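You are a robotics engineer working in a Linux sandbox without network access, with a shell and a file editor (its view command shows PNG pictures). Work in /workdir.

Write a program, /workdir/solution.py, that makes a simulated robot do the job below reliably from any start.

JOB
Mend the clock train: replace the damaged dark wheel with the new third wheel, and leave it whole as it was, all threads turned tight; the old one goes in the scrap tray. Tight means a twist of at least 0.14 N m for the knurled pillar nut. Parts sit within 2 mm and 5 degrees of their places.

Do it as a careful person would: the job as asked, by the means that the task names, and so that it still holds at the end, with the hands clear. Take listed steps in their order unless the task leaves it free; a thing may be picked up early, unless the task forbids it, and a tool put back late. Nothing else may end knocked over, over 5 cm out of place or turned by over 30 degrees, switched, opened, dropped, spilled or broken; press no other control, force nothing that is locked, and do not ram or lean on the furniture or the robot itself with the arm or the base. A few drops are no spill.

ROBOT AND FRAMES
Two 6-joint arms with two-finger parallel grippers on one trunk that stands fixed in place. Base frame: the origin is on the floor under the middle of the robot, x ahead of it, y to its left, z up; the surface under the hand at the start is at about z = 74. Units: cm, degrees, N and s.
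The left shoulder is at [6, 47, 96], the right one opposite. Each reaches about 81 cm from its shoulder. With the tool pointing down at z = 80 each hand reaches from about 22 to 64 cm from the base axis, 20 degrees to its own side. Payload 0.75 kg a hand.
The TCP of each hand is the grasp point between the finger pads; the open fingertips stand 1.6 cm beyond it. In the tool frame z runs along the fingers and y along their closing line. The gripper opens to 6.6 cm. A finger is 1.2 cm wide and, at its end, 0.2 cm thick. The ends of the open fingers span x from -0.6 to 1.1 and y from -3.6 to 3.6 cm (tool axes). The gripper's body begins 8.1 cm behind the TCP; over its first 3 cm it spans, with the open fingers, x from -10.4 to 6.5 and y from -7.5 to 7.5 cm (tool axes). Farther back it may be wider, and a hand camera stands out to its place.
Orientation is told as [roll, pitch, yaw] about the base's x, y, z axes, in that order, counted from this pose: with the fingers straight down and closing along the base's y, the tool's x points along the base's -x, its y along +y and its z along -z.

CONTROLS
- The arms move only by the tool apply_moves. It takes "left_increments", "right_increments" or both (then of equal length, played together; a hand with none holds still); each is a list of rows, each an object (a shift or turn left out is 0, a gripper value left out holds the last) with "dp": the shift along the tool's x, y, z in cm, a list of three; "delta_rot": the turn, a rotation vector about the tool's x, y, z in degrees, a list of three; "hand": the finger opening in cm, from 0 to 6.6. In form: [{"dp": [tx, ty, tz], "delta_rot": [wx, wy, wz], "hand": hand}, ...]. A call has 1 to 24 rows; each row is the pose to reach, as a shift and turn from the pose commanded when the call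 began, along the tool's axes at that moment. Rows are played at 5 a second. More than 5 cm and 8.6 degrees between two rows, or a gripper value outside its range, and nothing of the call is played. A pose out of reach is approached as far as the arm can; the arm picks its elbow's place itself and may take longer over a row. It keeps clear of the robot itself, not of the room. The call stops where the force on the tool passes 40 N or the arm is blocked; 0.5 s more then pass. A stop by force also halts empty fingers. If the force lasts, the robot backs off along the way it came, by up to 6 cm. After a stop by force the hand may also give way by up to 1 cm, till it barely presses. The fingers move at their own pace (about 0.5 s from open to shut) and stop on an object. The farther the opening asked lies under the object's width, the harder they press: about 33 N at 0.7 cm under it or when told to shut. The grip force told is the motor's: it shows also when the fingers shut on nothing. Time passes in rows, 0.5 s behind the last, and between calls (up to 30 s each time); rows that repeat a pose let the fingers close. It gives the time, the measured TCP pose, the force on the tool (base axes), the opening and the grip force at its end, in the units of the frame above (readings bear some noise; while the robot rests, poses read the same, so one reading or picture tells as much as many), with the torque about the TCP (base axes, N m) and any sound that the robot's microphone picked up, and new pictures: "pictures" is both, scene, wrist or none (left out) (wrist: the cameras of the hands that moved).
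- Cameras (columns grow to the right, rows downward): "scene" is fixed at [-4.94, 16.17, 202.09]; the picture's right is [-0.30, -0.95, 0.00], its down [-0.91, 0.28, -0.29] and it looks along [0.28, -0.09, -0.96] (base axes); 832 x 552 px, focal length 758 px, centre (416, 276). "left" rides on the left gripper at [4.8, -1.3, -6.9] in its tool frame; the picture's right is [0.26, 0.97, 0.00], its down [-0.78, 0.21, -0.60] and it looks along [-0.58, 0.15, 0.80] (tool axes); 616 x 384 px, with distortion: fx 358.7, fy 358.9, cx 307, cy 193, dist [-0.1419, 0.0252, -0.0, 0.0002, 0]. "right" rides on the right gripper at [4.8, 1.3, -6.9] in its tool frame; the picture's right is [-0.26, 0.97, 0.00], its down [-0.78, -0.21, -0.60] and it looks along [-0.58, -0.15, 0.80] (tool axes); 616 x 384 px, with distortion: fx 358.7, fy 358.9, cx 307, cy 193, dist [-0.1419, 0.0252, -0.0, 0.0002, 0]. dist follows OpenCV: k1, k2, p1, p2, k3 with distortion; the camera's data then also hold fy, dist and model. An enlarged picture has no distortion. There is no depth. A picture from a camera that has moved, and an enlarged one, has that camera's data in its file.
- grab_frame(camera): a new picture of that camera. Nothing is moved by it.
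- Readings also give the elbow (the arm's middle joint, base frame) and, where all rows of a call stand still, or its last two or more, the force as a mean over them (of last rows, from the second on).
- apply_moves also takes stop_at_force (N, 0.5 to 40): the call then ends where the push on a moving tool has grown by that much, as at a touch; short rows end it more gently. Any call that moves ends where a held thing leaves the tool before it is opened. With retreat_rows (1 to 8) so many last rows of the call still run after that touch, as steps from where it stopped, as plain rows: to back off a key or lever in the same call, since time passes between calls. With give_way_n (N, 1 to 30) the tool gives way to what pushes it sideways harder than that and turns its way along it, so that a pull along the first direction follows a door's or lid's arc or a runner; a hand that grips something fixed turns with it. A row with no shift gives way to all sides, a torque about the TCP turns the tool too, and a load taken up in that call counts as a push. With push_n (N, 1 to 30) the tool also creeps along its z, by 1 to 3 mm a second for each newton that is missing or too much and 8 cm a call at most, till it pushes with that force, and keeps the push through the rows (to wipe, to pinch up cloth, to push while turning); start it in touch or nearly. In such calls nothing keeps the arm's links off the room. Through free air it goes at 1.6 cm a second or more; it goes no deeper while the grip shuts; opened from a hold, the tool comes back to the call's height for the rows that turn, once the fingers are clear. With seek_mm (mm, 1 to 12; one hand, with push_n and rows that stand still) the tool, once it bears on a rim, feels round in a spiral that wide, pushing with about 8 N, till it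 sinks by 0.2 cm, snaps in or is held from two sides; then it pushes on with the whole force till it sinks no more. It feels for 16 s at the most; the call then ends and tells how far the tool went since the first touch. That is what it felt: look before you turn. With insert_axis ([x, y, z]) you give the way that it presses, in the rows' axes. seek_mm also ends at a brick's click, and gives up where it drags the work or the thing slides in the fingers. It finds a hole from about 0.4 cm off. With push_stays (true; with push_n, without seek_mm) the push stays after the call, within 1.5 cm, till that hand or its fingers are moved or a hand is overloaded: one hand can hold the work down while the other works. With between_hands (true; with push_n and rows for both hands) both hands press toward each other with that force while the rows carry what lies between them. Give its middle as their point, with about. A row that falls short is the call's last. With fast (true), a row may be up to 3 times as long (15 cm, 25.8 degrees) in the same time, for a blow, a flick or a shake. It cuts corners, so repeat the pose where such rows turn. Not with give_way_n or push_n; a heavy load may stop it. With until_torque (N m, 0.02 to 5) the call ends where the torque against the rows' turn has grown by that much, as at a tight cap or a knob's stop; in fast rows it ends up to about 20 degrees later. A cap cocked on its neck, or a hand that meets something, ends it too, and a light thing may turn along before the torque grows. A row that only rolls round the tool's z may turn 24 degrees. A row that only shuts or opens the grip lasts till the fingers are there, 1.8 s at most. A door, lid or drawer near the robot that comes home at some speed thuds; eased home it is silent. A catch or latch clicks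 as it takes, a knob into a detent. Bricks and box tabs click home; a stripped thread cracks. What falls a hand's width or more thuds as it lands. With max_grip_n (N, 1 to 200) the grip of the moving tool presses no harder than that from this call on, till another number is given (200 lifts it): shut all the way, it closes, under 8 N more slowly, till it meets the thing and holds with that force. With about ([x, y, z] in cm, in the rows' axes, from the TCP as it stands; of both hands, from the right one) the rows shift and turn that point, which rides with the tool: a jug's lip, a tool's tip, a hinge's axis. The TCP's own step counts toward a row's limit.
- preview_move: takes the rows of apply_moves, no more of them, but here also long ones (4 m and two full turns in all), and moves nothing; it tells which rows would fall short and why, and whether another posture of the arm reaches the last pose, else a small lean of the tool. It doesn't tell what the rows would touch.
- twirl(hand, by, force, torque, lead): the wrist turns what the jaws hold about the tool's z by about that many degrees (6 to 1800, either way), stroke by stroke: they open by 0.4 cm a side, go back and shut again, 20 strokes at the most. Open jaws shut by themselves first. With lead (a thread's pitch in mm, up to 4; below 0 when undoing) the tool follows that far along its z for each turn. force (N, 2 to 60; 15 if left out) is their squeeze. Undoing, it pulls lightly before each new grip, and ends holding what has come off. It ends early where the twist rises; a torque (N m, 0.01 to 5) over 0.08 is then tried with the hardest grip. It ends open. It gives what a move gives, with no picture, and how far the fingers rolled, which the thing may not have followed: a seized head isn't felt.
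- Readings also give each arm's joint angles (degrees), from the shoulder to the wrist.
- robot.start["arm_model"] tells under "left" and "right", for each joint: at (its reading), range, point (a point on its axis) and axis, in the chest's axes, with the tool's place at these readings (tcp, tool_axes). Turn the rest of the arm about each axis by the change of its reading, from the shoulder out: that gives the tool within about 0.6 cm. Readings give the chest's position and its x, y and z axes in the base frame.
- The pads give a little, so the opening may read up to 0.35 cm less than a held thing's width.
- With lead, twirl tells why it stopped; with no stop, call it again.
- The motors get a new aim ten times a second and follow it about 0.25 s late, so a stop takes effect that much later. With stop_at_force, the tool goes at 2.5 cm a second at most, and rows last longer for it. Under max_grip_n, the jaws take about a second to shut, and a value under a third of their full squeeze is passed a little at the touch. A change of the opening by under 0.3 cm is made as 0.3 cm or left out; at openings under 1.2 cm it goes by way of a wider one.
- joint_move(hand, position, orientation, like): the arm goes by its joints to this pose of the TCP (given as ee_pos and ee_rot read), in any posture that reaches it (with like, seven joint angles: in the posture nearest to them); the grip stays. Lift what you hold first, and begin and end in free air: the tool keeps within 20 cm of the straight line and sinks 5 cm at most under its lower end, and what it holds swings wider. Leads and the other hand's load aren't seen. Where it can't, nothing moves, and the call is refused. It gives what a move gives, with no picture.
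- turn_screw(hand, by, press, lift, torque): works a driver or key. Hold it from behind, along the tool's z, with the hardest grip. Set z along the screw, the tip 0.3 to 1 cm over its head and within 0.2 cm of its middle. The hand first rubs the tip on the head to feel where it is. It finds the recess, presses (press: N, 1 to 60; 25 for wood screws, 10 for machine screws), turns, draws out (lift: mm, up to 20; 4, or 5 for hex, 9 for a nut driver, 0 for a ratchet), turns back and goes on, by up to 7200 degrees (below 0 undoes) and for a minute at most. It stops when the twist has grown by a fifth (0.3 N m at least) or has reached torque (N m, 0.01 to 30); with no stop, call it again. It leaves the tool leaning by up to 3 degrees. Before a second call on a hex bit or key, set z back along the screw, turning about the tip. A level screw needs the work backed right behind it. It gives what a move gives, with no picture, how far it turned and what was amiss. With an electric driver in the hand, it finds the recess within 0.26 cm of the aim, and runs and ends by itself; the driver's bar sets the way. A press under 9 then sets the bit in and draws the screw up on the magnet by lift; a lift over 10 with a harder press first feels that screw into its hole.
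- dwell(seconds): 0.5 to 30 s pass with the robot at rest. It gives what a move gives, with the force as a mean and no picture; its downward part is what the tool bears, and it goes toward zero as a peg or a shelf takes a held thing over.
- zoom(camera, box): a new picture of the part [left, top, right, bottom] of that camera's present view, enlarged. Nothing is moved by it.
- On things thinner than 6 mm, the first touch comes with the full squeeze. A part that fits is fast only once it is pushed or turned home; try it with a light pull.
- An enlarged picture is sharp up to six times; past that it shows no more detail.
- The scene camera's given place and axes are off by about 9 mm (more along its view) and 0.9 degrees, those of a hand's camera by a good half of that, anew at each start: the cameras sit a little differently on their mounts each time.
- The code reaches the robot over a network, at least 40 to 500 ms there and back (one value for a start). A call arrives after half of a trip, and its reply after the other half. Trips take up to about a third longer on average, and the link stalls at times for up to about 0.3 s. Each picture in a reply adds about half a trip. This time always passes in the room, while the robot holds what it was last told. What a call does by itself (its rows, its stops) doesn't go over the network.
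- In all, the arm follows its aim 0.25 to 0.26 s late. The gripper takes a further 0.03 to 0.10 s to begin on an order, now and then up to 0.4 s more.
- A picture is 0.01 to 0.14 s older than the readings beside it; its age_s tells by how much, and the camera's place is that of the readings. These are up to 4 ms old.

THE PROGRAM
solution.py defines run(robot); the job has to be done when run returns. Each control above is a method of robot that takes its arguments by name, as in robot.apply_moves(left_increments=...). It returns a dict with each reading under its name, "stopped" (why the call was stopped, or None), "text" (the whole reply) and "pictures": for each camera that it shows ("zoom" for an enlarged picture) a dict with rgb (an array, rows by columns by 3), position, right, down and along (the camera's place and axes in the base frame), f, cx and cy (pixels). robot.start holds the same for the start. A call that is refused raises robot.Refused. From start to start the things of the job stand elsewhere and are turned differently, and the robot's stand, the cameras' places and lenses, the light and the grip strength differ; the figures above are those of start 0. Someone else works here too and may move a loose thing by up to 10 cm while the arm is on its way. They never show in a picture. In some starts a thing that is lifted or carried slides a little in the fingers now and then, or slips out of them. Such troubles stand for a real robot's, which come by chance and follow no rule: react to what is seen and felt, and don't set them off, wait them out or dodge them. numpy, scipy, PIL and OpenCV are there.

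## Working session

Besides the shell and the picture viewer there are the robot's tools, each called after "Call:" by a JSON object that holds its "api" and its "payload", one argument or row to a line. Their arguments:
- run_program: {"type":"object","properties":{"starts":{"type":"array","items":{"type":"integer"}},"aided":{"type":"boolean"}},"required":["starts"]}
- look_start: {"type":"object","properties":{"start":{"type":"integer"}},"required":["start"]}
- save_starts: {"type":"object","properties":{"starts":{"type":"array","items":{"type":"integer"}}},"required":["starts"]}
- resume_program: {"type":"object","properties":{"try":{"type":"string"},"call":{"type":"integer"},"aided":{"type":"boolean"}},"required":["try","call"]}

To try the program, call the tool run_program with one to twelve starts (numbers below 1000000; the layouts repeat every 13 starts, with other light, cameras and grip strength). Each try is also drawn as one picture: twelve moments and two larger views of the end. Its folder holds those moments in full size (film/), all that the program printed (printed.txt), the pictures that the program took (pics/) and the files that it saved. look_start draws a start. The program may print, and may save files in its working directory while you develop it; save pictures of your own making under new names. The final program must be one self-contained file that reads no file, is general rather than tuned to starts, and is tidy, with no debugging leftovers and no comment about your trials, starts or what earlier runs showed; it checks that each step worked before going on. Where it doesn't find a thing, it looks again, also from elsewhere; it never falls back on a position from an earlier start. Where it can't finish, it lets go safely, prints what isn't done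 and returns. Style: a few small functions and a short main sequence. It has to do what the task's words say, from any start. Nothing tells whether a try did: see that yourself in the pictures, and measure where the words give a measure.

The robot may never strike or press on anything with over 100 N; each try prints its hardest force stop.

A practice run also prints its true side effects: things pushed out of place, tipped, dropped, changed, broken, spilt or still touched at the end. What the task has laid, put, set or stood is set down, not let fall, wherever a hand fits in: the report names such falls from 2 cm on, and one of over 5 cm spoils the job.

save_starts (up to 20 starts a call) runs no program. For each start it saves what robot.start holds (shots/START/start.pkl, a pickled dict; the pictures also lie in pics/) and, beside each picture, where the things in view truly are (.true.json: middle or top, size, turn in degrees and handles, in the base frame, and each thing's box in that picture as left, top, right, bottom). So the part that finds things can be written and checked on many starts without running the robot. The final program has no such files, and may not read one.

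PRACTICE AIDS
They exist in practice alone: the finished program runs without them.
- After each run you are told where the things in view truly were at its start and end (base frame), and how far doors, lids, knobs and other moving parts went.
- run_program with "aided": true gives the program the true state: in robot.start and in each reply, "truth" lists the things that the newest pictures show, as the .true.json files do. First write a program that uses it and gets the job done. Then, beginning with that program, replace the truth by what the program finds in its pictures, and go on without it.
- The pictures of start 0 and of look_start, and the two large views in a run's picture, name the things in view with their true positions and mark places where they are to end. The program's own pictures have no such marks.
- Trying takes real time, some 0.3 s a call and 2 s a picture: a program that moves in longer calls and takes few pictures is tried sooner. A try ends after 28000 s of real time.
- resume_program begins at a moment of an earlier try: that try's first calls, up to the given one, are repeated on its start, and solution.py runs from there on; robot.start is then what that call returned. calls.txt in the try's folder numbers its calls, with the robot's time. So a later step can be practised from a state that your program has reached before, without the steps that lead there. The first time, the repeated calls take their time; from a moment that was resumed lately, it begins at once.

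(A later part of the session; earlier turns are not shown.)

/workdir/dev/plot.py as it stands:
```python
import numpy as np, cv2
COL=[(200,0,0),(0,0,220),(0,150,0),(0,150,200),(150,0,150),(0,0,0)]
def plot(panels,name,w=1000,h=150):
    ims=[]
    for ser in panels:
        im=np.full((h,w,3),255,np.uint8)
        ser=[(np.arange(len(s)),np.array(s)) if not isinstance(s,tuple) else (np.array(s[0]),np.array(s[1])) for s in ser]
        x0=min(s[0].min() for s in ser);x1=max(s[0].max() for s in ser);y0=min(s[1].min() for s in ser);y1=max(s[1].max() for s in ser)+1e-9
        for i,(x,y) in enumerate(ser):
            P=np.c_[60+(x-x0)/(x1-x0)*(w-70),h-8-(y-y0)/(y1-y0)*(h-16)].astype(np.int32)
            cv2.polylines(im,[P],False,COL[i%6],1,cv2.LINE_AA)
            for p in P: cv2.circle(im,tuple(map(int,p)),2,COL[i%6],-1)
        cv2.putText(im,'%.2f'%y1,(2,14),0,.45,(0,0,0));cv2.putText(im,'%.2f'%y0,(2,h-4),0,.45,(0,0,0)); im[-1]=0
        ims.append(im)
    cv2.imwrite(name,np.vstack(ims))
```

```bash
cd /workdir; cat src/30_shapes.py src/40_hand.py
```

```text
# ---------------------------------------------------------------- what the things look like
# The movement's frame: x along the train from the barrel to the escape wheel, z up from the table top.
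# A loose part's frame has its origin in the middle of its underside (a wheel's: at its lower pivot's end).

TABLE = 74.0
PLATE_TOP, WHEEL_SEAT, BRIDGE_SEAT, NUT_SEAT, STUD_TOP = 2.2, 1.6, 7.6, 8.0, 8.95
PILLARS = (-8.7, 8.7)
ARBORS = {'barrel': -4.2, 'centre': -.476, 'third': 2.747, 'escape': 5.58}
DISCS = {'barrel': (3.1, .7, 2.5), 'centre': (2.6, 2.8, 3.05), 'third': (2.2, 3.5, 3.75), 'escape': (1.65, 4.2, 4.45)}
TEETH, OPENINGS = .24, {'centre': 2.3, 'third': 1.93, 'escape': 1.42}
CORNERS = [(a, b) for a in (-1, 1) for b in (-1, 1)]
FINGERTIP, FULL_GAP = np.array([.25, 0, 1.6]), 6.6


def circle(radius, z, x=0., y=0., sides=24):
    around = np.linspace(0, 2 * np.pi, sides, endpoint=False)
    return np.c_[x + radius * np.cos(around), y + radius * np.sin(around), np.full(sides, z)]


def cylinder(radius, low, high, x=0., y=0., sides=24):
    return np.vstack([circle(radius, z, x, y, sides) for z in (low, high)])


def slab(half_x, half_y, rounding, low, high):
    return np.vstack([cylinder(rounding, low, high, a * (half_x - rounding), b * (half_y - rounding))
                      for a, b in CORNERS])


def lattice(low, high, spacing=1.3):
    """Points that fill a box."""
    axes = [np.linspace(a, b, int(np.ceil((b - a) / spacing)) + 1) for a, b in zip(low, high)]
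    return np.stack(np.meshgrid(*axes), -1).reshape(-1, 3)


GRIPPER_BODY = np.vstack([lattice((-3.5, -7.5, -12), (3.5, 7.5, -8), 2), lattice((-10.4, -2.6, -14), (-4, 2.6, -9.7), 2),
                          lattice((3.5, -2.8, -8.5), (6.5, 2.8, -6)), lattice((-4, -4, -24), (6, 4, -14), 4)])


@functools.cache
def finger_points(gap):
    """Points on both fingers, in the tool's frame."""
    points = []
    for z in np.r_[1.6:-2:-.4, -2:-8:-1]:
        low, high, thick = (np.interp(z, [-4.5, -1.4, 1.6], values)
                            for values in ([-2.3, -1.07, -.25], [2.2, 1.42, .75], [3, 1.33, .15]))
        points += [(x, side * (gap / 2 + y), z) for x in np.linspace(low, high, 5)
                   for y in (0, thick / 2, thick) for side in (-1, 1)]
    return np.array(points)


def fingers_shape(gap):
    """The last 3 cm of both fingers, in the tool's frame; what lies behind only hides."""
    solids = []
    for side in (-1, 1):
        tip = [(x, y, 1.6) for x in (-.25, .75) for y in (0, .15)]
        rear = [(-1.07, .17, -1.4), (1.3, .17, -1.4), (-1.07, 1.33, -1.4), (1.42, 1.33, -1.4)]
        root = [(x, y, z) for x in (-1.3, 1.6) for y in (0, 1.7) for z in (-1.1, -2.5)]
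        root += [(x, y, -4.5) for x in (-2.3, 2.2) for y in (0, 3)]
        for material, corners in (('black', tip + rear), (None, root)):
            solids.append((material, (np.array(corners) + [0, gap / 2, 0]) * [1, side, 1]))
    return Shape(solids)


def jewels_shape(*_):
    return Shape([('steel', circle(.38, .4, x)) for x in ARBORS.values()])


def bridge_shape():
    return Shape([('bright', slab(9.7, 1, .99, 0, .4))]) + jewels_shape()


def nut_shape(eye, up):
    """Only what faces up counts, since the rest mirrors the table."""
    collar, knurl = cylinder(.65, 0, .3), cylinder(1.08, .3, 1.4, sides=48)
    if abs(up[2]) > .5:
        face, inner, hole = (1.4, 1.2, 1.4) if up[2] > 0 else (.3, .5, 0)
        top = [('steel', np.vstack([circle(1.02, face, sides=48), circle(1.05, inner, sides=48)]))]
        return Shape(([(None, collar)] + top if up[2] > 0 else top + [(None, collar)]) + [('no steel', circle(.325, hole))])
    face = circle(1.05, 1.4 if eye[2] > .85 else .3, sides=48)
    return Shape([('steel', knurl), ('no steel', face), (None, face[face[:, :2] @ eye[:2] < 0] * [1.1, 1.1, 1])])


def wheel_shape(name, material, eye):
    """A wheel as seen from a point: the nearer solids come last."""
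    radius, low, high = DISCS[name]
    lower = [('arbor', cylinder(.15, 0, .6)), ('arbor', cylinder(.3, .6, low - .9)),
             ('arbor', cylinder(.47, low - .9, low - .2))]
    upper = [(None, cylinder(.5, high, high + .25)), ('arbor', cylinder(.3, high + .25, 6)),
             ('arbor', cylinder(.15, 6, 6.4))]
    disc, toward = [(material, cylinder(radius + TEETH, low, high, sides=48))], unit(eye - UP * low)
    if abs(toward[2]) > .35:
        opening = circle(OPENINGS[name], low, sides=48)
        opening[opening[:, :2] @ toward[:2] * toward[2] > 0, 2] = high
        disc.append(('no ' + material, opening))
    return Shape(lower + disc + upper if toward[2] > 0 else upper[::-1] + disc + lower[::-1])


def movement_shape(fitted):
    """The movement with those of its wheels, its bridge and its nuts (named by their x) that are fitted."""
    solids = [('wood', slab(11.2, 5.48, .15, 0, 1))]
    solids += [('steel', circle(.36, 1.15, a * 10.4, b * 4.7)) for a, b in CORNERS]
    solids += [('brass', slab(10, 4.2, 1, 1.8, PLATE_TOP))]
    solids += [('steel', circle(.36, PLATE_TOP, a * 8.6, b * 3)) for a, b in CORNERS]
    wheels = [name for name in ARBORS if name in fitted | {'barrel'}]
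    solids += [('no brass', circle(.17, PLATE_TOP, ARBORS[name])) for name in ARBORS if name not in wheels]
    for name in wheels:
        radius, low, high = DISCS[name]
        solids += [(None, cylinder(radius + TEETH, WHEEL_SEAT + low, WHEEL_SEAT + high, ARBORS[name])),
                   (None, cylinder(.35, PLATE_TOP, 8.2, ARBORS[name]))]
    solids += [(None, cylinder(.7, PLATE_TOP, BRIDGE_SEAT, x)) for x in PILLARS]
    if 'bridge' in fitted:
        solids += bridge_shape().moved(frame(position=UP * BRIDGE_SEAT)).solids
    for x in PILLARS:
        stud = np.vstack([cylinder(.3, NUT_SEAT, STUD_TOP - .1, x), circle(.22, STUD_TOP, x)])
        solids += [(None, cylinder(1.15, NUT_SEAT, 9.4, x)) if x in fitted else ('steel', stud)]
    return Shape(solids)

# ---------------------------------------------------------------- the arms

MOVING_JOINTS = [0, 1, 3, 4, 5, 6]
TRUNK_FRONT, TRUNK_TOP = 18.8, 86.


class Chain:
    """An arm's kinematics, from the model that the robot gives."""

    def __init__(self, start, side):
        model = start['arm_model'][side]
        chest = frame(np.array(start['chest axes']).T, start['chest position'])
        self.at, self.limits = (np.array(model[key], float)[MOVING_JOINTS] for key in ('at', 'range'))
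        self.points = carry(chest, model['point'])[MOVING_JOINTS]
        self.axes = np.array([unit(chest[:3, :3] @ model['axis'][j]) for j in MOVING_JOINTS])
        self.tool = chest @ frame(Rotation.from_matrix(np.array(model['tool_axes']).T).as_matrix(), model['tcp'])
        self.shoulder = self.points[1]
        self.arm_length = sum(np.linalg.norm(self.points[b] - self.points[a]) for a, b in ((1, 2), (2, 4)))
        self.hand_length = np.linalg.norm(self.tool[:3, 3] - self.points[4])

    def forward(self, joints):
        """The tool's pose, and its change (as nudged takes it) for a degree of each joint."""
        pose, points, axes = np.eye(4), [], []
        for point, axis, rotation in zip(self.points, self.axes, turn(self.axes * (joints - self.at)[:, None])):
            points.append(carry(pose, point))
            axes.append(pose[:3, :3] @ axis)
            pose = pose @ frame(rotation, point - rotation @ point)
        pose = pose @ self.tool
        return pose, np.c_[np.radians(np.cross(axes, pose[:3, 3] - points)), axes].T

    def slack(self, pose):
        """How much farther the arm could stretch toward the wrist's place."""
        wrist = pose[..., :3, 3] - self.hand_length * pose[..., :3, 2]
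        return self.arm_length - np.linalg.norm(wrist - self.shoulder, axis=-1)

    def usual_joints(self, goal):
        """A first guess of the joint angles for a pose."""
        outward = bearing(goal[:3, 3] - self.hand_length * goal[:3, 2] - self.shoulder)
        sense = np.sign(self.axes[0, 2])
        return np.array([sense * outward, 25, 60, 0, 85, wrap(sense * (outward - yaw_of(goal)))])

    def solve(self, goal, joints):
        """Joint angles near the given ones that reach the goal, or None."""
        if self.slack(goal) < .02:
            return None
        joints = np.array(joints, float)
        for _ in range(25):
            pose, slopes = self.forward(joints)
            miss = difference(goal, pose)
            if np.abs(miss).max() < 1e-3:
                joints[5] = wrap(joints[5])
                inside = np.all((joints > self.limits[:, 0] + 3) & (joints < self.limits[:, 1] - 3))
                return joints if inside else None
            step = np.linalg.solve(slopes.T @ slopes + 1e-7 * np.eye(6), slopes.T @ miss)
            joints += step * min(1, 25 / np.abs(step).max())
            joints[2] = max(joints[2], 3)
        return None


class Hand:
    """One arm with its gripper and camera.

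    The readings are off, so their error is learnt from pictures of the movement: joint offsets, a shift
    of the base, and a rest that holds only near the last picture. The joints stick, so each is aimed beyond
    its goal by the lag that it has shown in that direction.
    """
    ERROR_SPREAD = np.r_[1.5, 1.5, 1.5, 3, 3, 3, 1.8, 1.8, .5, .07, .07, .07, .25, .25, .25]

    def __init__(self, robot, side):
        self.robot, self.side = robot, side
        self.chain = Chain(robot.start, side)
        self.error, self.error_doubt = np.zeros(15), np.diag(self.ERROR_SPREAD ** 2)
        self.lag = np.array([[-.29, -1.9, -1.05, -.1, -.08, -.25], [.29, -.45, -.12, .1, .08, .25]])
        self.take(robot.start)
        self.aim = None
        self.last_sight = self.reading
        self.mount = inverse(self.reading) @ View(robot.start['pictures'][side]).pose
        self.gains = np.ones(3)
        self.home = tool_pose(self.chain.shoulder + (38, 0, 13), 0, 0)
        self.part, self.hold = None, None

    def take(self, reply):
        value = {key[len(self.side) + 1:]: item for key, item in reply.items() if key.startswith(self.side + '_')}
        self.reply = reply
        self.reading = frame(Rotation.from_euler('xyz', value['ee_rot'], degrees=True).as_matrix() @ TOOL_DOWN,
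                             value['ee_pos'])
        self.gap, self.squeeze = value['finger_gap'], value['grasp_force']
        self.force, self.torque = np.array(value['wrist_force']), np.array(value['ft_torque'])
        joints = np.array(value['joint angles'])[MOVING_JOINTS]
        finer = self.chain.solve(self.reading, joints)
        self.joints = joints if finer is None or np.abs(finer - joints).max() > 1 else finer

    def error_map(self, joints):
        return np.c_[self.chain.forward(joints)[1], np.eye(6)[:, :3], np.eye(6)]

    @property
    def pose(self):
        """Where the tool truly is."""
        return nudged(self.reading, self.error_map(self.joints) @ self.error)

    def pose_at(self, joints):
        return nudged(self.chain.forward(joints)[0], self.error_map(joints) @ self.error)

    def clear_of_trunk(self, joints, gap):
        points = carry(self.chain.forward(joints)[0], np.vstack([finger_points(round(gap, 1)), GRIPPER_BODY]))
        return not np.any((points[:, 0] < TRUNK_FRONT) & (points[:, 2] < TRUNK_TOP))

    def lowest_points(self):
        """Points on the fingers and their load, in the tool's frame."""
        return np.vstack([finger_points(round(self.gap, 1))] + ([self.load.points] if self.part else []))

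    @property
    def load(self):
        """The shape of the part that is held, in the tool's frame."""
        return self.part.shape(carry(inverse(self.hold), self.mount[:3, 3]), UP).moved(self.hold)

    def joints_for(self, goal, near=None):
        """The joint readings at which the tool is truly at the goal, or None."""
        joints = self.chain.usual_joints(goal) if near is None else near
        for _ in range(3 if near is None else 2):
            if joints is not None:
                joints = self.chain.solve(nudged(goal, -self.error_map(joints) @ self.error), joints)
        return joints

    def doubt_here(self):
        """Lets the local part of the error fade with the way gone since the last picture."""
        gone = difference(self.reading, self.last_sight)
        keep = np.r_[np.ones(9), np.full(6, .9 * np.exp(-np.linalg.norm(gone / [8, 8, 8, 30, 30, 30])))]
        self.error = self.error * keep
        self.error_doubt = self.error_doubt * np.outer(keep, keep) + np.diag((1 - keep ** 2) * self.ERROR_SPREAD ** 2)
        self.last_sight = self.reading
        slopes = self.error_map(self.joints)
        return slopes @ self.error_doubt @ slopes.T

    def learn(self, change, doubt):
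        """Takes in that the tool was seen at nudged(self.pose, change)."""
        slopes = self.error_map(self.joints)
        gain = self.error_doubt @ slopes.T @ np.linalg.inv(slopes @ self.error_doubt @ slopes.T + doubt)
        self.error = self.error + gain @ change
        self.error_doubt = self.error_doubt - gain @ slopes @ self.error_doubt

    def jump(self, pose):
        """Goes to a pose as read, which makes the commanded pose known."""
        angles = Rotation.from_matrix(pose[:3, :3] @ TOOL_DOWN).as_euler('xyz', degrees=True)
        like = np.insert(self.joints, 2, 0).tolist()
        self.take(self.robot.joint_move(hand=self.side, position=pose[:3, 3].tolist(), orientation=angles.tolist(),
                                        like=like))
        self.aim = self.chain.solve(pose, self.joints)

    def stay(self):
        """Makes the commanded pose known again, as one that leaves the joints where they are."""
        self.jump(self.chain.forward(self.joints + self.lag.mean(0))[0])

    def play(self, aims, gap=None, fast=False, **options):
        """Commands a row for each set of joint angles, more where the step is long; tells whether all were played."""
        rows, start = [], self.aim
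        for aim in aims:
            count = self.rows_between(start, aim, *((13, 25.4) if fast else (4.6, 8.2)))
            rows += list(np.linspace(start, aim, count + 1)[1:])
            start = aim
        for first in range(0, len(rows), 24):
            back = inverse(self.chain.forward(self.aim)[0])
            steps = [back @ self.chain.forward(row)[0] for row in rows[first:first + 24]]
            increments = [{'dp': step[:3, 3].tolist(), 'delta_rot': turn_of(step[:3, :3]).tolist(),
                           **({} if gap is None else {'hand': float(gap)})} for step in steps]
            self.take(self.robot.apply_moves(**{self.side + '_increments': increments}, fast=fast, **options))
            self.aim, stopped = rows[first:first + 24][-1], self.reply['stopped']
            if stopped or 'push_n' in options:
                self.stay()
            if self.part and gap is None and self.gap < self.part.width - .4:
                part, self.part = self.part, None
                raise Lost(f'the {part.name} slipped out of the fingers')
            if stopped:
                return False
        return True

    def rows_between(self, start, end, shift, swing):
        """How many rows it takes from one set of joint angles to another, by at most so much a row."""
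        poses = [self.chain.forward(q)[0] for q in np.linspace(start, end, int(np.abs(end - start).max() / 30) + 2)]
        steps = np.array([difference(b, a) for a, b in zip(poses, poses[1:])])
        size = max(np.linalg.norm(steps[:, :3], axis=1).max() / shift, np.linalg.norm(steps[:, 3:], axis=1).max() / swing)
        return max(1, int(np.ceil(size * len(steps) * (1 if len(steps) == 1 and size <= 1 else 1.06))))

    def aim_at(self, joints, before):
        """What to command to get from one set of joint angles to another."""
        return joints + self.lag.mean(0) + np.clip((joints - before) / .03, -1, 1) * (self.lag[1] - self.lag[0]) / 2

    def note_lag(self, before, ways):
        """Learns from the joints that were to move in free air, each up (1) or down (-1)."""
        for j in np.flatnonzero(ways):
            edge = int(ways[j] > 0)
            change = self.aim[j] - self.joints[j] - self.lag[edge, j]
            if (self.joints[j] - before[j]) * ways[j] > .1 or change * ways[j] > 0 or j > 2:
                self.lag[edge, j] += .25 * np.clip(change, -.6, .6)
                self.lag[1 - edge, j] += (.25 if j > 2 else .1) * np.clip(change, -.6, .6)

    def aims_along(self, path, least=0.):
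        """What to command for a path of joint angles; a joint that moves by less than least in all is left slack."""
        return [self.aim_at(b, np.where(np.ptp(path, axis=0) > least, a, b)) for a, b in zip(path, path[1:])]

    def follow(self, path, speed=4., free=True, **options):
        """Goes through a list of joint angles, by speed cm a row."""
        rows = [self.joints]
        for joints in path:
            count = self.rows_between(rows[-1], joints, speed, min(7.5, 4 * speed))
            rows += list(np.linspace(rows[-1], joints, count + 1)[1:])
        aims = self.aims_along(rows)
        done = self.play(aims + aims[-1:], **options)
        if free and done and np.abs(self.joints - path[-1]).max() > 3.5:
            self.stay()
            done = self.play([self.aim_at(path[-1], self.joints)] * 2)
        if free and (not done or np.abs(self.joints - path[-1]).max() > 5):
            self.stay()
            raise Failed(f'the {self.side} arm was held up on its way')
        if free:
            last_leg = path[-1] - ([rows[0]] + list(path))[-2]
            self.note_lag(rows[0], np.sign(last_leg) * (np.abs(last_leg) > .3))
        return done

    def straight(self, start, goal, joints):
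        """The joint angles along the straight way between two true poses, or None."""
        way, path = difference(goal, start), [joints]
        count = int(max(np.linalg.norm(way[:3]) / 3, np.linalg.norm(way[3:]) / 8)) + 1
        for share in np.arange(1, count + 1) / count:
            path.append(self.joints_for(nudged(start, way * share), path[-1]))
            if path[-1] is None:
                return None
        return path[1:]

    def line(self, goal, **options):
        """Goes straight to a true pose."""
        path = self.straight(self.pose, goal, self.joints)
        if path is None:
            raise Failed(f'a place is out of the {self.side} arm\'s reach')
        return self.follow(path, **options)

    def slopes_at(self, point):
        """How a point of the tool shifts, and how the tool turns, for a degree of each joint."""
        pose, slopes = self.chain.forward(self.joints)
        slopes[:3] += np.radians(np.cross(slopes[3:].T, pose[:3, :3] @ point)).T
        return slopes

    def settle(self, goal, point=FINGERTIP, across=.07, height=.12, twist=1.5, tries=5):
        """Brings a point of the tool to its place in the goal pose; the wrist takes up what the arm cannot."""
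        target = carry(goal, point)
        for _ in range(tries):
            pose = self.pose
            miss = np.r_[target - carry(pose, point), difference(goal, pose)[3:]]
            if np.linalg.norm(miss[:2]) < across and abs(miss[2]) < height and np.linalg.norm(miss[3:]) < twist:
                return True
            step = self.best_step(self.slopes_at(point), miss, np.r_[across / 3, across / 3, height, [twist / 2] * 3])
            before = self.joints
            if not self.play([self.aim_at(before + step, before)]):
                return False
            self.note_lag(before, np.sign(step))
        return False

    @staticmethod
    def best_step(slopes, miss, tolerance):
        """The joint step that best cancels a miss, leaving out the joints that would have too little to do."""
        least, used = np.array([.15, .15, .25, 0, 0, .3]), np.ones(6, bool)
        while True:
            step = np.zeros(6)
            step[used] = np.linalg.lstsq(slopes[:, used] / tolerance[:, None], miss / tolerance, rcond=None)[0]
            idle = used & (np.abs(step) < least)
            if not idle.any():
                return step
            used[np.argmax(np.where(idle, 1 - np.abs(step) / (least + 1e-9), -1))] = False

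    def relax(self):
        """Stops pressing on what the tool touches."""
        self.play([self.joints + self.lag.mean(0)])

    def grip(self, gap):
        self.play([self.aim] * 2, gap)

    def seize(self, part, grasp):
        """Notes that the fingers have shut on a part, which they were to take with a grasp."""
        slide = difference(inverse(self.pose) @ part.pose, inverse(grasp)) * [1, 0, 1, 0, 1, 0]
        self.part, self.hold = part, nudged(inverse(grasp), slide)

    def picture(self):
        view = View(self.robot.grab_frame(camera=self.side)['pictures'][self.side], self.gains)
        view.pose = self.pose @ self.mount
        return view

    def unhidden(self, view):
        """A picture of this hand less what the fingers and their load hide."""
        shape = fingers_shape(self.gap) + self.load if self.part else fingers_shape(self.gap)
        return view.without(shape.moved(self.pose))

    def find_mount(self, latest):
        """Finds how the camera sits, from the open fingers in its first and its latest picture."""
        views = [View(self.robot.start['pictures'][self.side], self.gains), latest]
        shape, given = fingers_shape(self.gap), self.mount
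        trials = []
        for depth in np.arange(-1.5, 1.6, .3):
            points = carry(inverse(shifted(given, given[:3, 2] * depth)), shape.points)
            for view in views:
                slide, score = best_slide(view, shape, view.pixels(points), 64, 3)
                trials.append((score, given[:3, 2] * depth - given[:3, :2] @ slide / view.f * points[0, 2]))
        terms = [(view, shape, lambda x: carry(inverse(nudged(given, x)), shape.points)) for view in views]
        fits = [Fit(terms, [.6] * 3 + [.35] * 3, np.r_[shift, 0, 0, 0], (16, 10, 5, 3, 3))
                for _, shift in sorted(trials, key=lambda trial: -trial[0])[:4]]
        best = max(fits, key=lambda fit: fit.support)
        if best.support > .6:
            self.mount = nudged(given, best.x)
        return best.support > .6

    def sight(self, view, shape):
        """Corrects the tool's place, and the view's, from a picture of a shape that stands in the room."""
        spread = np.sqrt(np.diag(self.doubt_here())) + [.08, .08, .08, .3, .3, .3]
        pose, seen = self.pose, self.unhidden(view)
        terms = [(seen, shape, lambda x: carry(inverse(nudged(pose, x) @ self.mount), shape.points))]
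        fits = [Fit(terms, spread, reaches=(8, 5, 3, 3))]
        lost = spread[3:].max() > 1.5
        if lost or fits[0].support < .5:
            for yaw in (-7, -3.5, 0, 3.5, 7) if lost else (0,):
                turned = swung(pose, shape.points.mean(0), UP * yaw)
                pixels = seen.pixels(terms[0][2](difference(turned, pose)))
                slide, _ = best_slide(seen, shape, pixels, 130 if lost else 40, 4)
                camera = turned @ self.mount
                swing = camera[:3, :2] @ np.degrees([slide[1], -slide[0]]) / view.f
                start = difference(swung(turned, camera[:3, 3], swing), pose)
                fits.append(Fit(terms, spread + [.2, .2, .2, .7, .7, .7], start, (20, 12, 8, 5, 3, 3)))
        fit = max(fits, key=lambda each: each.merit)
        if fit.support < (.55 if lost else .4) or fit.count < (120 if lost else 20):
            return False
        self.learn(fit.x, fit.doubt + np.diag([.01, .01, .01, .03, .03, .03]) ** 2)
        view.pose = self.pose @ self.mount
        return True

    def gauge(self, view):
        """Measures how the held part sits between the pads; tells whether it was seen well enough."""
        seen = self.part.seen_in(self, view, self.pose @ self.hold)
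        if seen is not None:
            self.hold = inverse(self.pose) @ seen
        return seen is not None

    def feel(self, point, place):
        """Corrects the tool's place from the fingers having shut on something fixed, midway between them."""
        self.doubt_here()
        across = np.r_[self.pose[:3, 1], 0, 0, 0]
        miss = (place - carry(self.pose, point)) @ across[:3]
        self.learn(miss * across, 1e3 * (np.eye(6) - np.outer(across, across)) + .06 ** 2 * np.eye(6))
```

```bash
cd /workdir; cat dev/t_common.py dev/t11.py dev/t16.py dev/env.py dev/build.py
```

```text
import pickle, time
np.set_printoptions(precision=2, suppress=True, linewidth=200)
class Count:
    def __init__(s, robot, n=0): s.__dict__.update(r=robot, n=n, start=robot.start, Refused=robot.Refused, last=robot.start, truth={})
    def __getattr__(s, k):
        f = getattr(s.r, k)
        def g(**kw):
            s.n += 1; r = f(**kw)
            if 'time' in r: s.last = r
            if 'pictures' in r and r['pictures']: s.truth = r.get('truth', [])
            x = [l for l in r['text'].split('\n') if not l.startswith(('left', 'right', 'chest', 'time'))]
            if 'first touch: ' in r['text']: s.went = eval(r['text'].split('first touch: ')[1].split(']')[0] + ']')
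            if x and k not in ('grab_frame', 'zoom'): print('   >>', ' | '.join(x).replace('; the commanded pose is now the measured one', '')[:200])
            return r
        return g
class Pk(pickle.Pickler):
    def persistent_id(s, o):
        if isinstance(o, Count): return 'robot'
        if isinstance(o, (Fit, View)): return 'none'
        if isinstance(o, type) and o.__name__ in globals() and globals()[o.__name__] is o and o.__module__ == Hand.__module__: return 'cls:' + o.__name__
def checkpoint(robot, name, obj):
    with open(name + '.ck', 'wb') as f: Pk(f).dump((robot.n, obj))
    print('CHECKPOINT', name, 'call', robot.n, 't', robot.last['time'])
def restore(robot, path):
    class U(pickle.Unpickler):
        def persistent_load(s, i): return robot if i == 'robot' else None if i == 'none' else globals()[i[4:]]
    robot.n, obj = U(open('/workdir/runs/' + path + '.ck', 'rb')).load()
    for o in [obj] + obj.hands: o.__dict__.setdefault('gains', np.ones(3))
    return obj
KEEP = [0]
def keep(tag, view, **k):
    KEEP[0] += 1
    pickle.dump(dict(tag=tag, rgb=view.rgb.astype(np.uint8), valid=view.valid, f=view.f, centre=view.centre, vpose=view.pose, **k), open('k%03d_%s.pkl' % (KEEP[0], tag), 'wb'))
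    return KEEP[0]
def tr(robot, *names): return [(*t['centre'], t['yaw'], t['tilt']) for t in robot.truth if any(n in t['name'] for n in names) and 'centre' in t]
def trp(h, part):
    T = tr(h.robot, *short(part)); c = part.middle(h.pose @ h.hold); W = h.robot.W if 'W' in h.robot.__dict__ else None
    if not T or W is None: return ''
    t = min(T, key=lambda t: np.linalg.norm(carry(W, t[:3]) - c)); return 'err(tool) %s tilt %s' % (h.pose[:3, :3].T @ (carry(W, t[:3]) - c), t[4])
def short(p): return {'new': ['third'], 'damaged': ['damaged'], 'escape': ['escape'], 'train': ['bridge'], 'centre': ['centre']}.get(p.name.split()[0], ['nut'])
def wrapm(owner, name):
    def deco(w):
        f = getattr(owner, name) if not isinstance(owner, dict) else owner[name]
        def g(*a, **k): return w(f, *a, **k)
        if isinstance(owner, dict): owner[name] = g
        else: setattr(owner, name, g)
    return deco
FITS = []
@wrapm(Fit, '__init__')
def _(f, s, *a, **k): f(s, *a, **k); FITS.append(s); del FITS[:-8]
@wrapm(Hand, 'sight')
def _(f, h, view, shape):
    FITS.clear(); before = h.pose; ok = f(h, view, shape); fit = max(FITS, key=lambda e: e.merit)
    n = keep('look', view, side=h.side, pose=h.pose, mount=h.mount, gap=h.gap, hold=h.hold, part=h.part and h.part.name, solids=shape.solids, truth=h.robot.truth)
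    print('  sight k%d' % n, h.side[0], 't', h.robot.last['time'], ok, difference(h.pose, before), 'sup %.2f n %d' % (fit.support, fit.count), 'sd', np.sqrt(np.diag(fit.doubt))[:3]); return ok
@wrapm(Hand, 'find_mount')
def _(f, h, views):
    FITS.clear(); before = h.mount; ok = f(h, views); print('  mount', h.side, ok, difference(h.mount, before), 'sup %.2f' % max(e.support for e in FITS)); return ok
@wrapm(Hand, 'gauge')
def _(f, h, view, *a):
    FITS.clear(); before = h.hold; ok = f(h, view, *a); fit = max(FITS, key=lambda e: e.merit) if FITS else None; P = h.pose @ h.hold
    print('  gauge', ok, difference(h.hold, before), 'at', h.hold[:3, 3], 'sup %.2f n %d' % (fit.support, fit.count) if fit else '', 'tilt %.1f' % angle(P[:3, 2], UP), trp(h, h.part)); return ok
LOCATED = [None]
@wrapm(globals(), 'locate')
def _(f, *a): LOCATED[0] = f(*a); return LOCATED[0]
@wrapm(Workshop, 'spot')
def _(f, w, view, thing, place, *a):
    FITS.clear(); t = time.process_time(); pose = f(w, view, thing, place, *a); fit = LOCATED[0]
    n = keep('spot', view, name=thing.name, place=place, fitpose=fit.pose, others=[s.solids for s in w.others(thing)], truth=w.robot.truth)
    print('  spot k%d' % n, thing.name, pose is not None, thing.middle(fit.pose), 'az %.0f tilt %.0f' % (bearing(fit.pose[:3, 2 if 'wheel' in thing.name else 0]), angle(fit.pose[:3, 2], UP)), 'sup %.2f n %d cpu %.1f' % (fit.support, fit.count, time.process_time() - t)); return pose
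def state(h, tag, G=None, P=FINGERTIP):
    print(tag, 't', h.robot.last['time'], carry(h.pose, P) - (0 if G is None else carry(G, P)), 'gap', h.gap, h.squeeze, 'F', h.force, 'T', h.torque)
@wrapm(globals(), 'peck')
def _(f, w, h, seat):
    r = f(w, h, seat); v = h.picture(); n = keep('peck', v, side=h.side, pose=h.pose, mount=h.mount, gap=h.gap, hold=h.hold, part=h.part.name, seat=seat, truth=h.robot.truth)
    print(' PECK k%d' % n, 'aim', carry(inverse(h.part.seat), seat[:3, 3]), 'is', carry(inverse(h.part.seat), (h.pose @ h.hold)[:3, 3]), 'rise %.2f' % r, trp(h, h.part)); return r
@wrapm(Hand, 'settle')
def _(f, h, goal, point=FINGERTIP, *a, **k):
    t = h.robot.last['time']; r = f(h, goal, point, *a, **k); print('  settle', r, carry(h.pose, point) - carry(goal, point), difference(h.pose, goal)[3:], 'dt %.1f' % (h.robot.last['time'] - t)); return r
@wrapm(Wrench, 'stroke')
def _(f, s, *a, **k):
    h = s.hand; off = s.offset()
    try: return f(s, *a, **k)
    finally: print('   stroke t', h.robot.last['time'], 'undone %.2f J3 %.0f' % (s.nut.undone, h.joints[2]), off, s.offset(), 'F', h.force, 'Tz', h.torque[2], h.gap, h.squeeze, getattr(h, 'felt', ''))
@wrapm(Wrench, 'comes_off')
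def _(f, s):
    b = s.hand.pose; log = []; line = s.hand.line
    def spy(*a, **k): line(*a, **k); log.append('%.2f/%.0fN' % (carry(s.hand.pose - b, FINGERTIP)[2], s.hand.force[2]))
    s.hand.line = spy
    try: r = f(s)
    finally: del s.hand.line
    print('   pull', r, log); return r
@wrapm(Wrench, 'start_over')
def _(f, s): print('   START OVER', s.offset(), s.hand.gap); f(s)
@wrapm(Wrench, 'tighten')
def _(f, s, twist):
    near = lambda: (s.hand.picture(), min(tr(s.hand.robot, 'nut') or [(0, 0)], key=lambda t: np.linalg.norm(t[:2] - s.nut.seat[:2, 3])))[1]
    b = near(); r = f(s, twist); print('   tighten', r, '%.2f' % twist, 'T', s.hand.torque, 'axial %.2f' % (s.hand.torque @ -s.hand.pose[:3, 2]), b, near()); return r
@wrapm(globals(), 'persist')
def _(f, w, step, part):
    print('==', step.__name__, part.name, 't', w.robot.last['time'], time.strftime('%H:%M')); f(w, step, part); checkpoint(w.robot, '%s%d' % (step.__name__, w.parts.index(part)), w)
@wrapm(globals(), 'fetch')
def _(f, w, part):
    h = w.busy if w.busy and w.busy.part is part else f(w, part); checkpoint(w.robot, 'held%d' % w.parts.index(part), w); return h
main = run
def go_on(robot, path, steps):
    w = restore(robot, path)
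    for step, i in steps: persist(w, step, w.parts[i])
    w.park()
FITS_ALL = [(fit, i) for i in (5, 3, 2, 1, 0)]
@wrapm(Hand, 'feel')
def _(f, h, point, place):
    b = h.pose; m = (place - carry(b, point)) @ b[:3, 1]; f(h, point, place); h.felt = '%.2f>%.2f' % (m, (place - carry(h.pose, point)) @ b[:3, 1])
@wrapm(Hand, 'play')
def _(f, h, aims, *a, **k):
    if 'seek_mm' not in k: return f(h, aims, *a, **k)
    out = unit((h.part.seat[:3, 3] - h.chain.shoulder) * [1, 1, 0]); B = np.array([out, np.cross(UP, out), UP])
    where = lambda: B @ (h.pose @ h.hold - h.part.seat)[:3, 3]
    print(' SEEK from', where(), 'F', h.force, 'lag', (h.aim - h.joints)[:3]); t = h.robot.last['time']; h.robot.went = None
    r = f(h, aims, *a, **k); h.robot.grab_frame(camera=h.side)
    print('   touch', where() - B @ h.robot.went if h.robot.went else None, 'end', where(), 'dt %.1f' % (h.robot.last['time'] - t), 'stopped', not r, 'F', h.force, trp(h, h.part)); return r
@wrapm(Hand, 'stay')
def _(f, h):
    p, t = h.pose, h.robot.last['time']; f(h); print('   stay', difference(h.pose, p)[:3], 'dt %.1f' % (h.robot.last['time'] - t), 'F', h.force)

@wrapm(Wheel, 'standing_pose')
def _(f, s, view):
    p = f(s, view); print('  stands', s.name, '%.1f' % angle(p[:3, 2], UP)); return p
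@wrapm(globals(), 'straighten')
def _(f, w, wheel):
    tl = lambda: [(t['name'][:3], t['tilt']) for t in w.robot.truth if 'wheel' in t['name'] and t.get('tilt')]
    print(' STRAIGHTEN', wheel.name, '%.1f' % angle(wheel.pose[:3, 2], UP), tl(), 't', w.robot.last['time']); f(w, wheel); print('   done t', w.robot.last['time'])
@wrapm(Wheel, 'lodged_pose')
def _(f, s, views, room):
    ns = [keep('lodge', v, name=s.name, seat=s.seat, truth=SHOP[0].robot.truth) for v in views]; p = f(s, views, room)
    print(' LODGED', ns, s.name, None if p is None else (s.middle(p), 'tilt %.0f' % angle(p[:3, 2], UP)), [(carry(SHOP[0].robot.W, t[:3]), t[4]) for t in tr(SHOP[0].robot, *short(s))]); return p
SHOP = [None]
@wrapm(Workshop, 'search_movement')
def _(f, w, wheel): SHOP[0] = w; return f(w, wheel)
def logged(test):
    def run(robot):
        import traceback, sys
        with open('log.txt', 'w', buffering=1) as f, contextlib.redirect_stdout(f):
            try: test(Count(robot))
            except Exception: traceback.print_exc(file=f); print('CRASH')
        print(*[l[:150] for l in open('log.txt') if l.startswith(('CRASH', 'Stopped', 'Trying', 'LOST'))])
    return run
@wrapm(globals(), 'list_parts')
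def _(f, w):
    b = [t for t in w.robot.start.get('truth', []) if t['name'] == 'train bridge']
    if b: w.robot.W = w.movement.pose @ inverse(spun(b[0]['yaw'], (*b[0]['centre'][:2], 74)))
    return f(w)
@wrapm(globals(), 'resting_pose')
def _(f, w, h, part, grasp, holds, spare):
    t = time.process_time(); p = f(w, h, part, grasp, holds, spare)
    print('  rest', h.side[0], 'spare', spare, None if p is None else part.middle(p), '' if p is None else 'tool tilt %.0f slack %.1f' % (angle((p @ grasp)[:3, 2], -UP), h.chain.slack(p @ grasp)), 'cpu %.1f' % (time.process_time() - t)); return p
PLAYS = []
@wrapm(Hand, 'play')
def _(f, h, aims, *a, **k):
    import sys
    names = []; fr = sys._getframe()
    while fr:
        if fr.f_code.co_name not in ('g', '_', 'play', 'follow'): names.append(fr.f_code.co_name)
        fr = fr.f_back
    rec = dict(side=h.side, t=h.robot.last['time'], aim0=h.aim, q0=h.joints, aims=np.array(aims), lag=h.lag.copy(), p0=h.pose, F0=h.force, part=h.part and h.part.name, gap=a[0] if a else k.get('gap'), opts=list(k), who=names[:3], hold=h.hold)
    try: return f(h, aims, *a, **k)
    finally:
        rec.update(aim1=h.aim, q1=h.joints, p1=h.pose, F1=h.force, T1=h.torque, stopped=h.reply.get('stopped'), t1=h.robot.last['time'])
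        with open('plays.pkl', 'ab') as out: pickle.dump(rec, out)
run = logged(main)
# forced slips
import glob, random
SL = dict(due=None, part=None, left={}, n=0, rng=random.Random(1))
apply0 = Count.__getattr__
def getattr2(s, k):
    g = apply0(s, k)
    if k != 'apply_moves': return g
    def moves(**kw):
        side = 'left' if 'left_increments' in kw else 'right'; rows = kw[side + '_increments']; w = SL.get('w')
        h = w and [h for h in w.hands if h.side == side][0]
        if not h or h.part is None: SL['part'] = None; return g(**kw)
        if SL['part'] is not h.part:
            SL['part'] = h.part; SL['due'] = None
            if SL['left'].get(h.part.name, 0) > 0 and SL['out'] and h.part.fitted and not SL.get('str'): SL['due'] = s.last['time'] + SL['rng'].uniform(1.3, 4.5)
        if SL.pop('now', 0) and SL['left'].get(h.part.name, 0) > 0: SL['due'] = s.last['time'] + SL['rng'].uniform(0, 2.5)
        if SL['due'] is None or 'push_n' in kw or 'hand' in rows[0]: return g(**kw)
        i = max(0, int((SL['due'] - s.last['time']) / .2))
        if i >= len(rows): return g(**kw)
        SL['due'] = None; SL['left'][h.part.name] -= 1; SL['n'] += 1
        rows = [dict(r, **({'hand': h.part.width + 1.} if j >= i else {})) for j, r in enumerate((rows + rows[-1:])[:min(24, i + 2)])]
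        g(**{**kw, side + '_increments': rows}); r = dict(g(**{side + '_increments': [{'hand': 0.}] * 2})); r['stopped'] = 'forced slip'
        h.take(r); SL['at'] = carry(inverse(w.movement.pose), h.part.middle(h.pose @ h.hold)); SL['fresh'] = True
        return r
    return moves
Count.__getattr__ = getattr2
@wrapm(globals(), 'find_again')
def _(f, w, part):
    w.overview(); T = tr(w.robot, *short(part)); Mi = inverse(w.movement.pose) @ w.robot.W
    print('DROP', part.name, 'from', SL.get('at') if SL.pop('fresh', 0) else 'natural', 'truth', [(np.round(carry(Mi, t[:3]), 1).tolist(), t[4]) for t in T], 'base', [np.round(t[:2]).tolist() for t in T])
    print('   wheels', [(t['name'][:3], t['tilt']) for t in w.robot.truth if ('wheel' in t['name'] or 'barrel' in t['name']) and t.get('tilt')])
    checkpoint(w.robot, 'drop%d' % SL['n'], w); f(w, part); print('   found', part.fitted, carry(inverse(w.movement.pose), part.middle(part.pose)), 'tilt %.0f' % angle(part.pose[:3, 2], UP))
def number(robot):
    for p in glob.glob('/workdir/shots/1??/start.pkl'):
        st = pickle.load(open(p, 'rb'))
        if np.allclose(st['left_ee_pos'], robot.start['left_ee_pos'], atol=.05) and np.allclose(st['right_ee_pos'], robot.start['right_ee_pos'], atol=.05): return int(p.split('/')[-2])
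    return int(robot.start['left_ee_pos'][0] * 100)
@wrapm(Workshop, 'come_over')
def _(f, w, h, part, *a):
    f(w, h, part, *a)
    if h.part is part and not SL.get('out'): SL['now'] = 1
@wrapm(globals(), 'straighten')
def _(f, *a):
    SL['str'] = 1
    try: f(*a)
    finally: SL['str'] = 0
def test(robot):
    n = number(robot); SL['rng'].seed(n); SL['out'] = 1
    w = Workshop(robot); w.survey(); P = list_parts(w); SL['w'] = w
    def do(step, i, slips=0):
        SL['left'] = {P[i].name: slips}; SL['out'] = step is not fit; persist(w, step, P[i])
    try:
        for i in range(3): do(take_out, i)
        do(take_out, 3, 1); do(scrap, 4, 1); do(fit, 5, n % 2); do(fit, 3, 1 - n % 2); do(fit, 2)
    except Failed as e: print('Stopped', e)
    free_hand(w); w.park(); w.overview()
run = logged(test)
import sys,pickle,json,glob,time
sys.path.insert(0,'/workdir/dev')
import build
exec(compile(build.src,'sol','exec'))
from mont import mont
from plot import plot
np.set_printoptions(precision=2,suppress=True,linewidth=200)
def draw(fit,k=0,z=1,crop=0):
    view,shape,corners=fit.terms[k]; o,e,s=fit.matches[k]
    im=cv2.resize(view.rgb.astype(np.uint8),None,fx=z,fy=z,interpolation=cv2.INTER_CUBIC); at=o.at(view.pixels(corners(fit.x)))
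    m=np.abs(np.sum((at-e)*o.normal,1))
    for p,ss,mm in zip(at,s,m):
        cv2.circle(im,tuple(np.round(((p+.5)*z-.5)*8).astype(int).tolist()),10,(0,255,0) if ss>.5 and mm<1.5 else (255,0,0) if ss>.5 else (0,80,255),-1,cv2.LINE_AA,3)
    if crop and len(at): im=cv2.getRectSubPix(im,(crop,crop),tuple(((at.min(0)+at.max(0))/2*z).tolist()))
    return im
def wire(view,shape,z=1,im=None):
    if im is None: im=cv2.resize(view.rgb.astype(np.uint8),None,fx=z,fy=z,interpolation=cv2.INTER_CUBIC)
    for m,c in shape.solids:
        h=cv2.convexHull((((view.project(c)+.5)*z-.5).clip(-5000,5000)*8).astype(np.int32)); cv2.polylines(im,[h],True,(0,255,255),1,cv2.LINE_AA,3)
    return im
def rpose(r,h): return frame(Rotation.from_euler('xyz',r[h+'_ee_rot'],degrees=True).as_matrix()@TOOL_DOWN,r[h+'_ee_pos'])
def kview(k,fingers=True):
    v=View.__new__(View); v.rgb=k['rgb'].astype(np.float32); v.valid=k['valid']; v.f=k['f']; v.centre=k['centre']; v.contrasts={}
    v.pose=k['pose']@k['mount'] if 'mount' in k else k['vpose']
    return v.without(fingers_shape(k['gap']).moved(k['pose'])) if fingers and 'mount' in k else v
def shot(s):
    st=pickle.load(open(f'/workdir/shots/{s}/start.pkl','rb')); T=json.load(open(f'/workdir/shots/{s}/pics/000_scene.true.json'))['things']
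    b=[t for t in T if t['name']=='train bridge'][0]; return st,T,spun(b['yaw'],b['centre'][:2]+[74])
def K(run,n): return pickle.load(open(glob.glob(f'/workdir/runs/{run}/k{n:03d}_*.pkl')[0],'rb'))
def kv(k):
    v=View.__new__(View); v.rgb=k['rgb'].astype(np.float32); v.valid=k['valid']; v.f=k['f']; v.centre=k['centre']; v.contrasts={}; v.pose=k['vpose']; return v
def savepng(ims,name,cols=2,size=None):
    size=size or ims[0].shape[1::-1]; ims=[cv2.resize(np.asarray(i).astype(np.uint8),size,interpolation=cv2.INTER_AREA) for i in ims]
    while len(ims)%cols: ims.append(np.zeros_like(ims[0]))
    cv2.imwrite('/tmp/'+name+'.png',np.vstack([np.hstack(ims[i:i+cols]) for i in range(0,len(ims),cols)])[...,::-1])
def loadck(path):
    class U(pickle.Unpickler):
        def persistent_load(s, i): return None if i in('robot','none') else globals()[i[4:]]
    return U(open('/workdir/runs/' + path + '.ck', 'rb')).load()[1]
def plays(d):
    out=[]
    with open(f'/workdir/runs/{d}/plays.pkl','rb') as f:
        try:
            while 1: out.append(pickle.load(f))
        except EOFError: return out
import glob,sys
files=sorted(glob.glob('/workdir/src/*.py'))
src=''.join(open(f).read() for f in files)
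if __name__=='__main__':
    extra=''.join('\n'+open(f).read() for f in sys.argv[1:])
    open('/workdir/solution.py','w').write(src.rstrip()+'\n'+extra)
```

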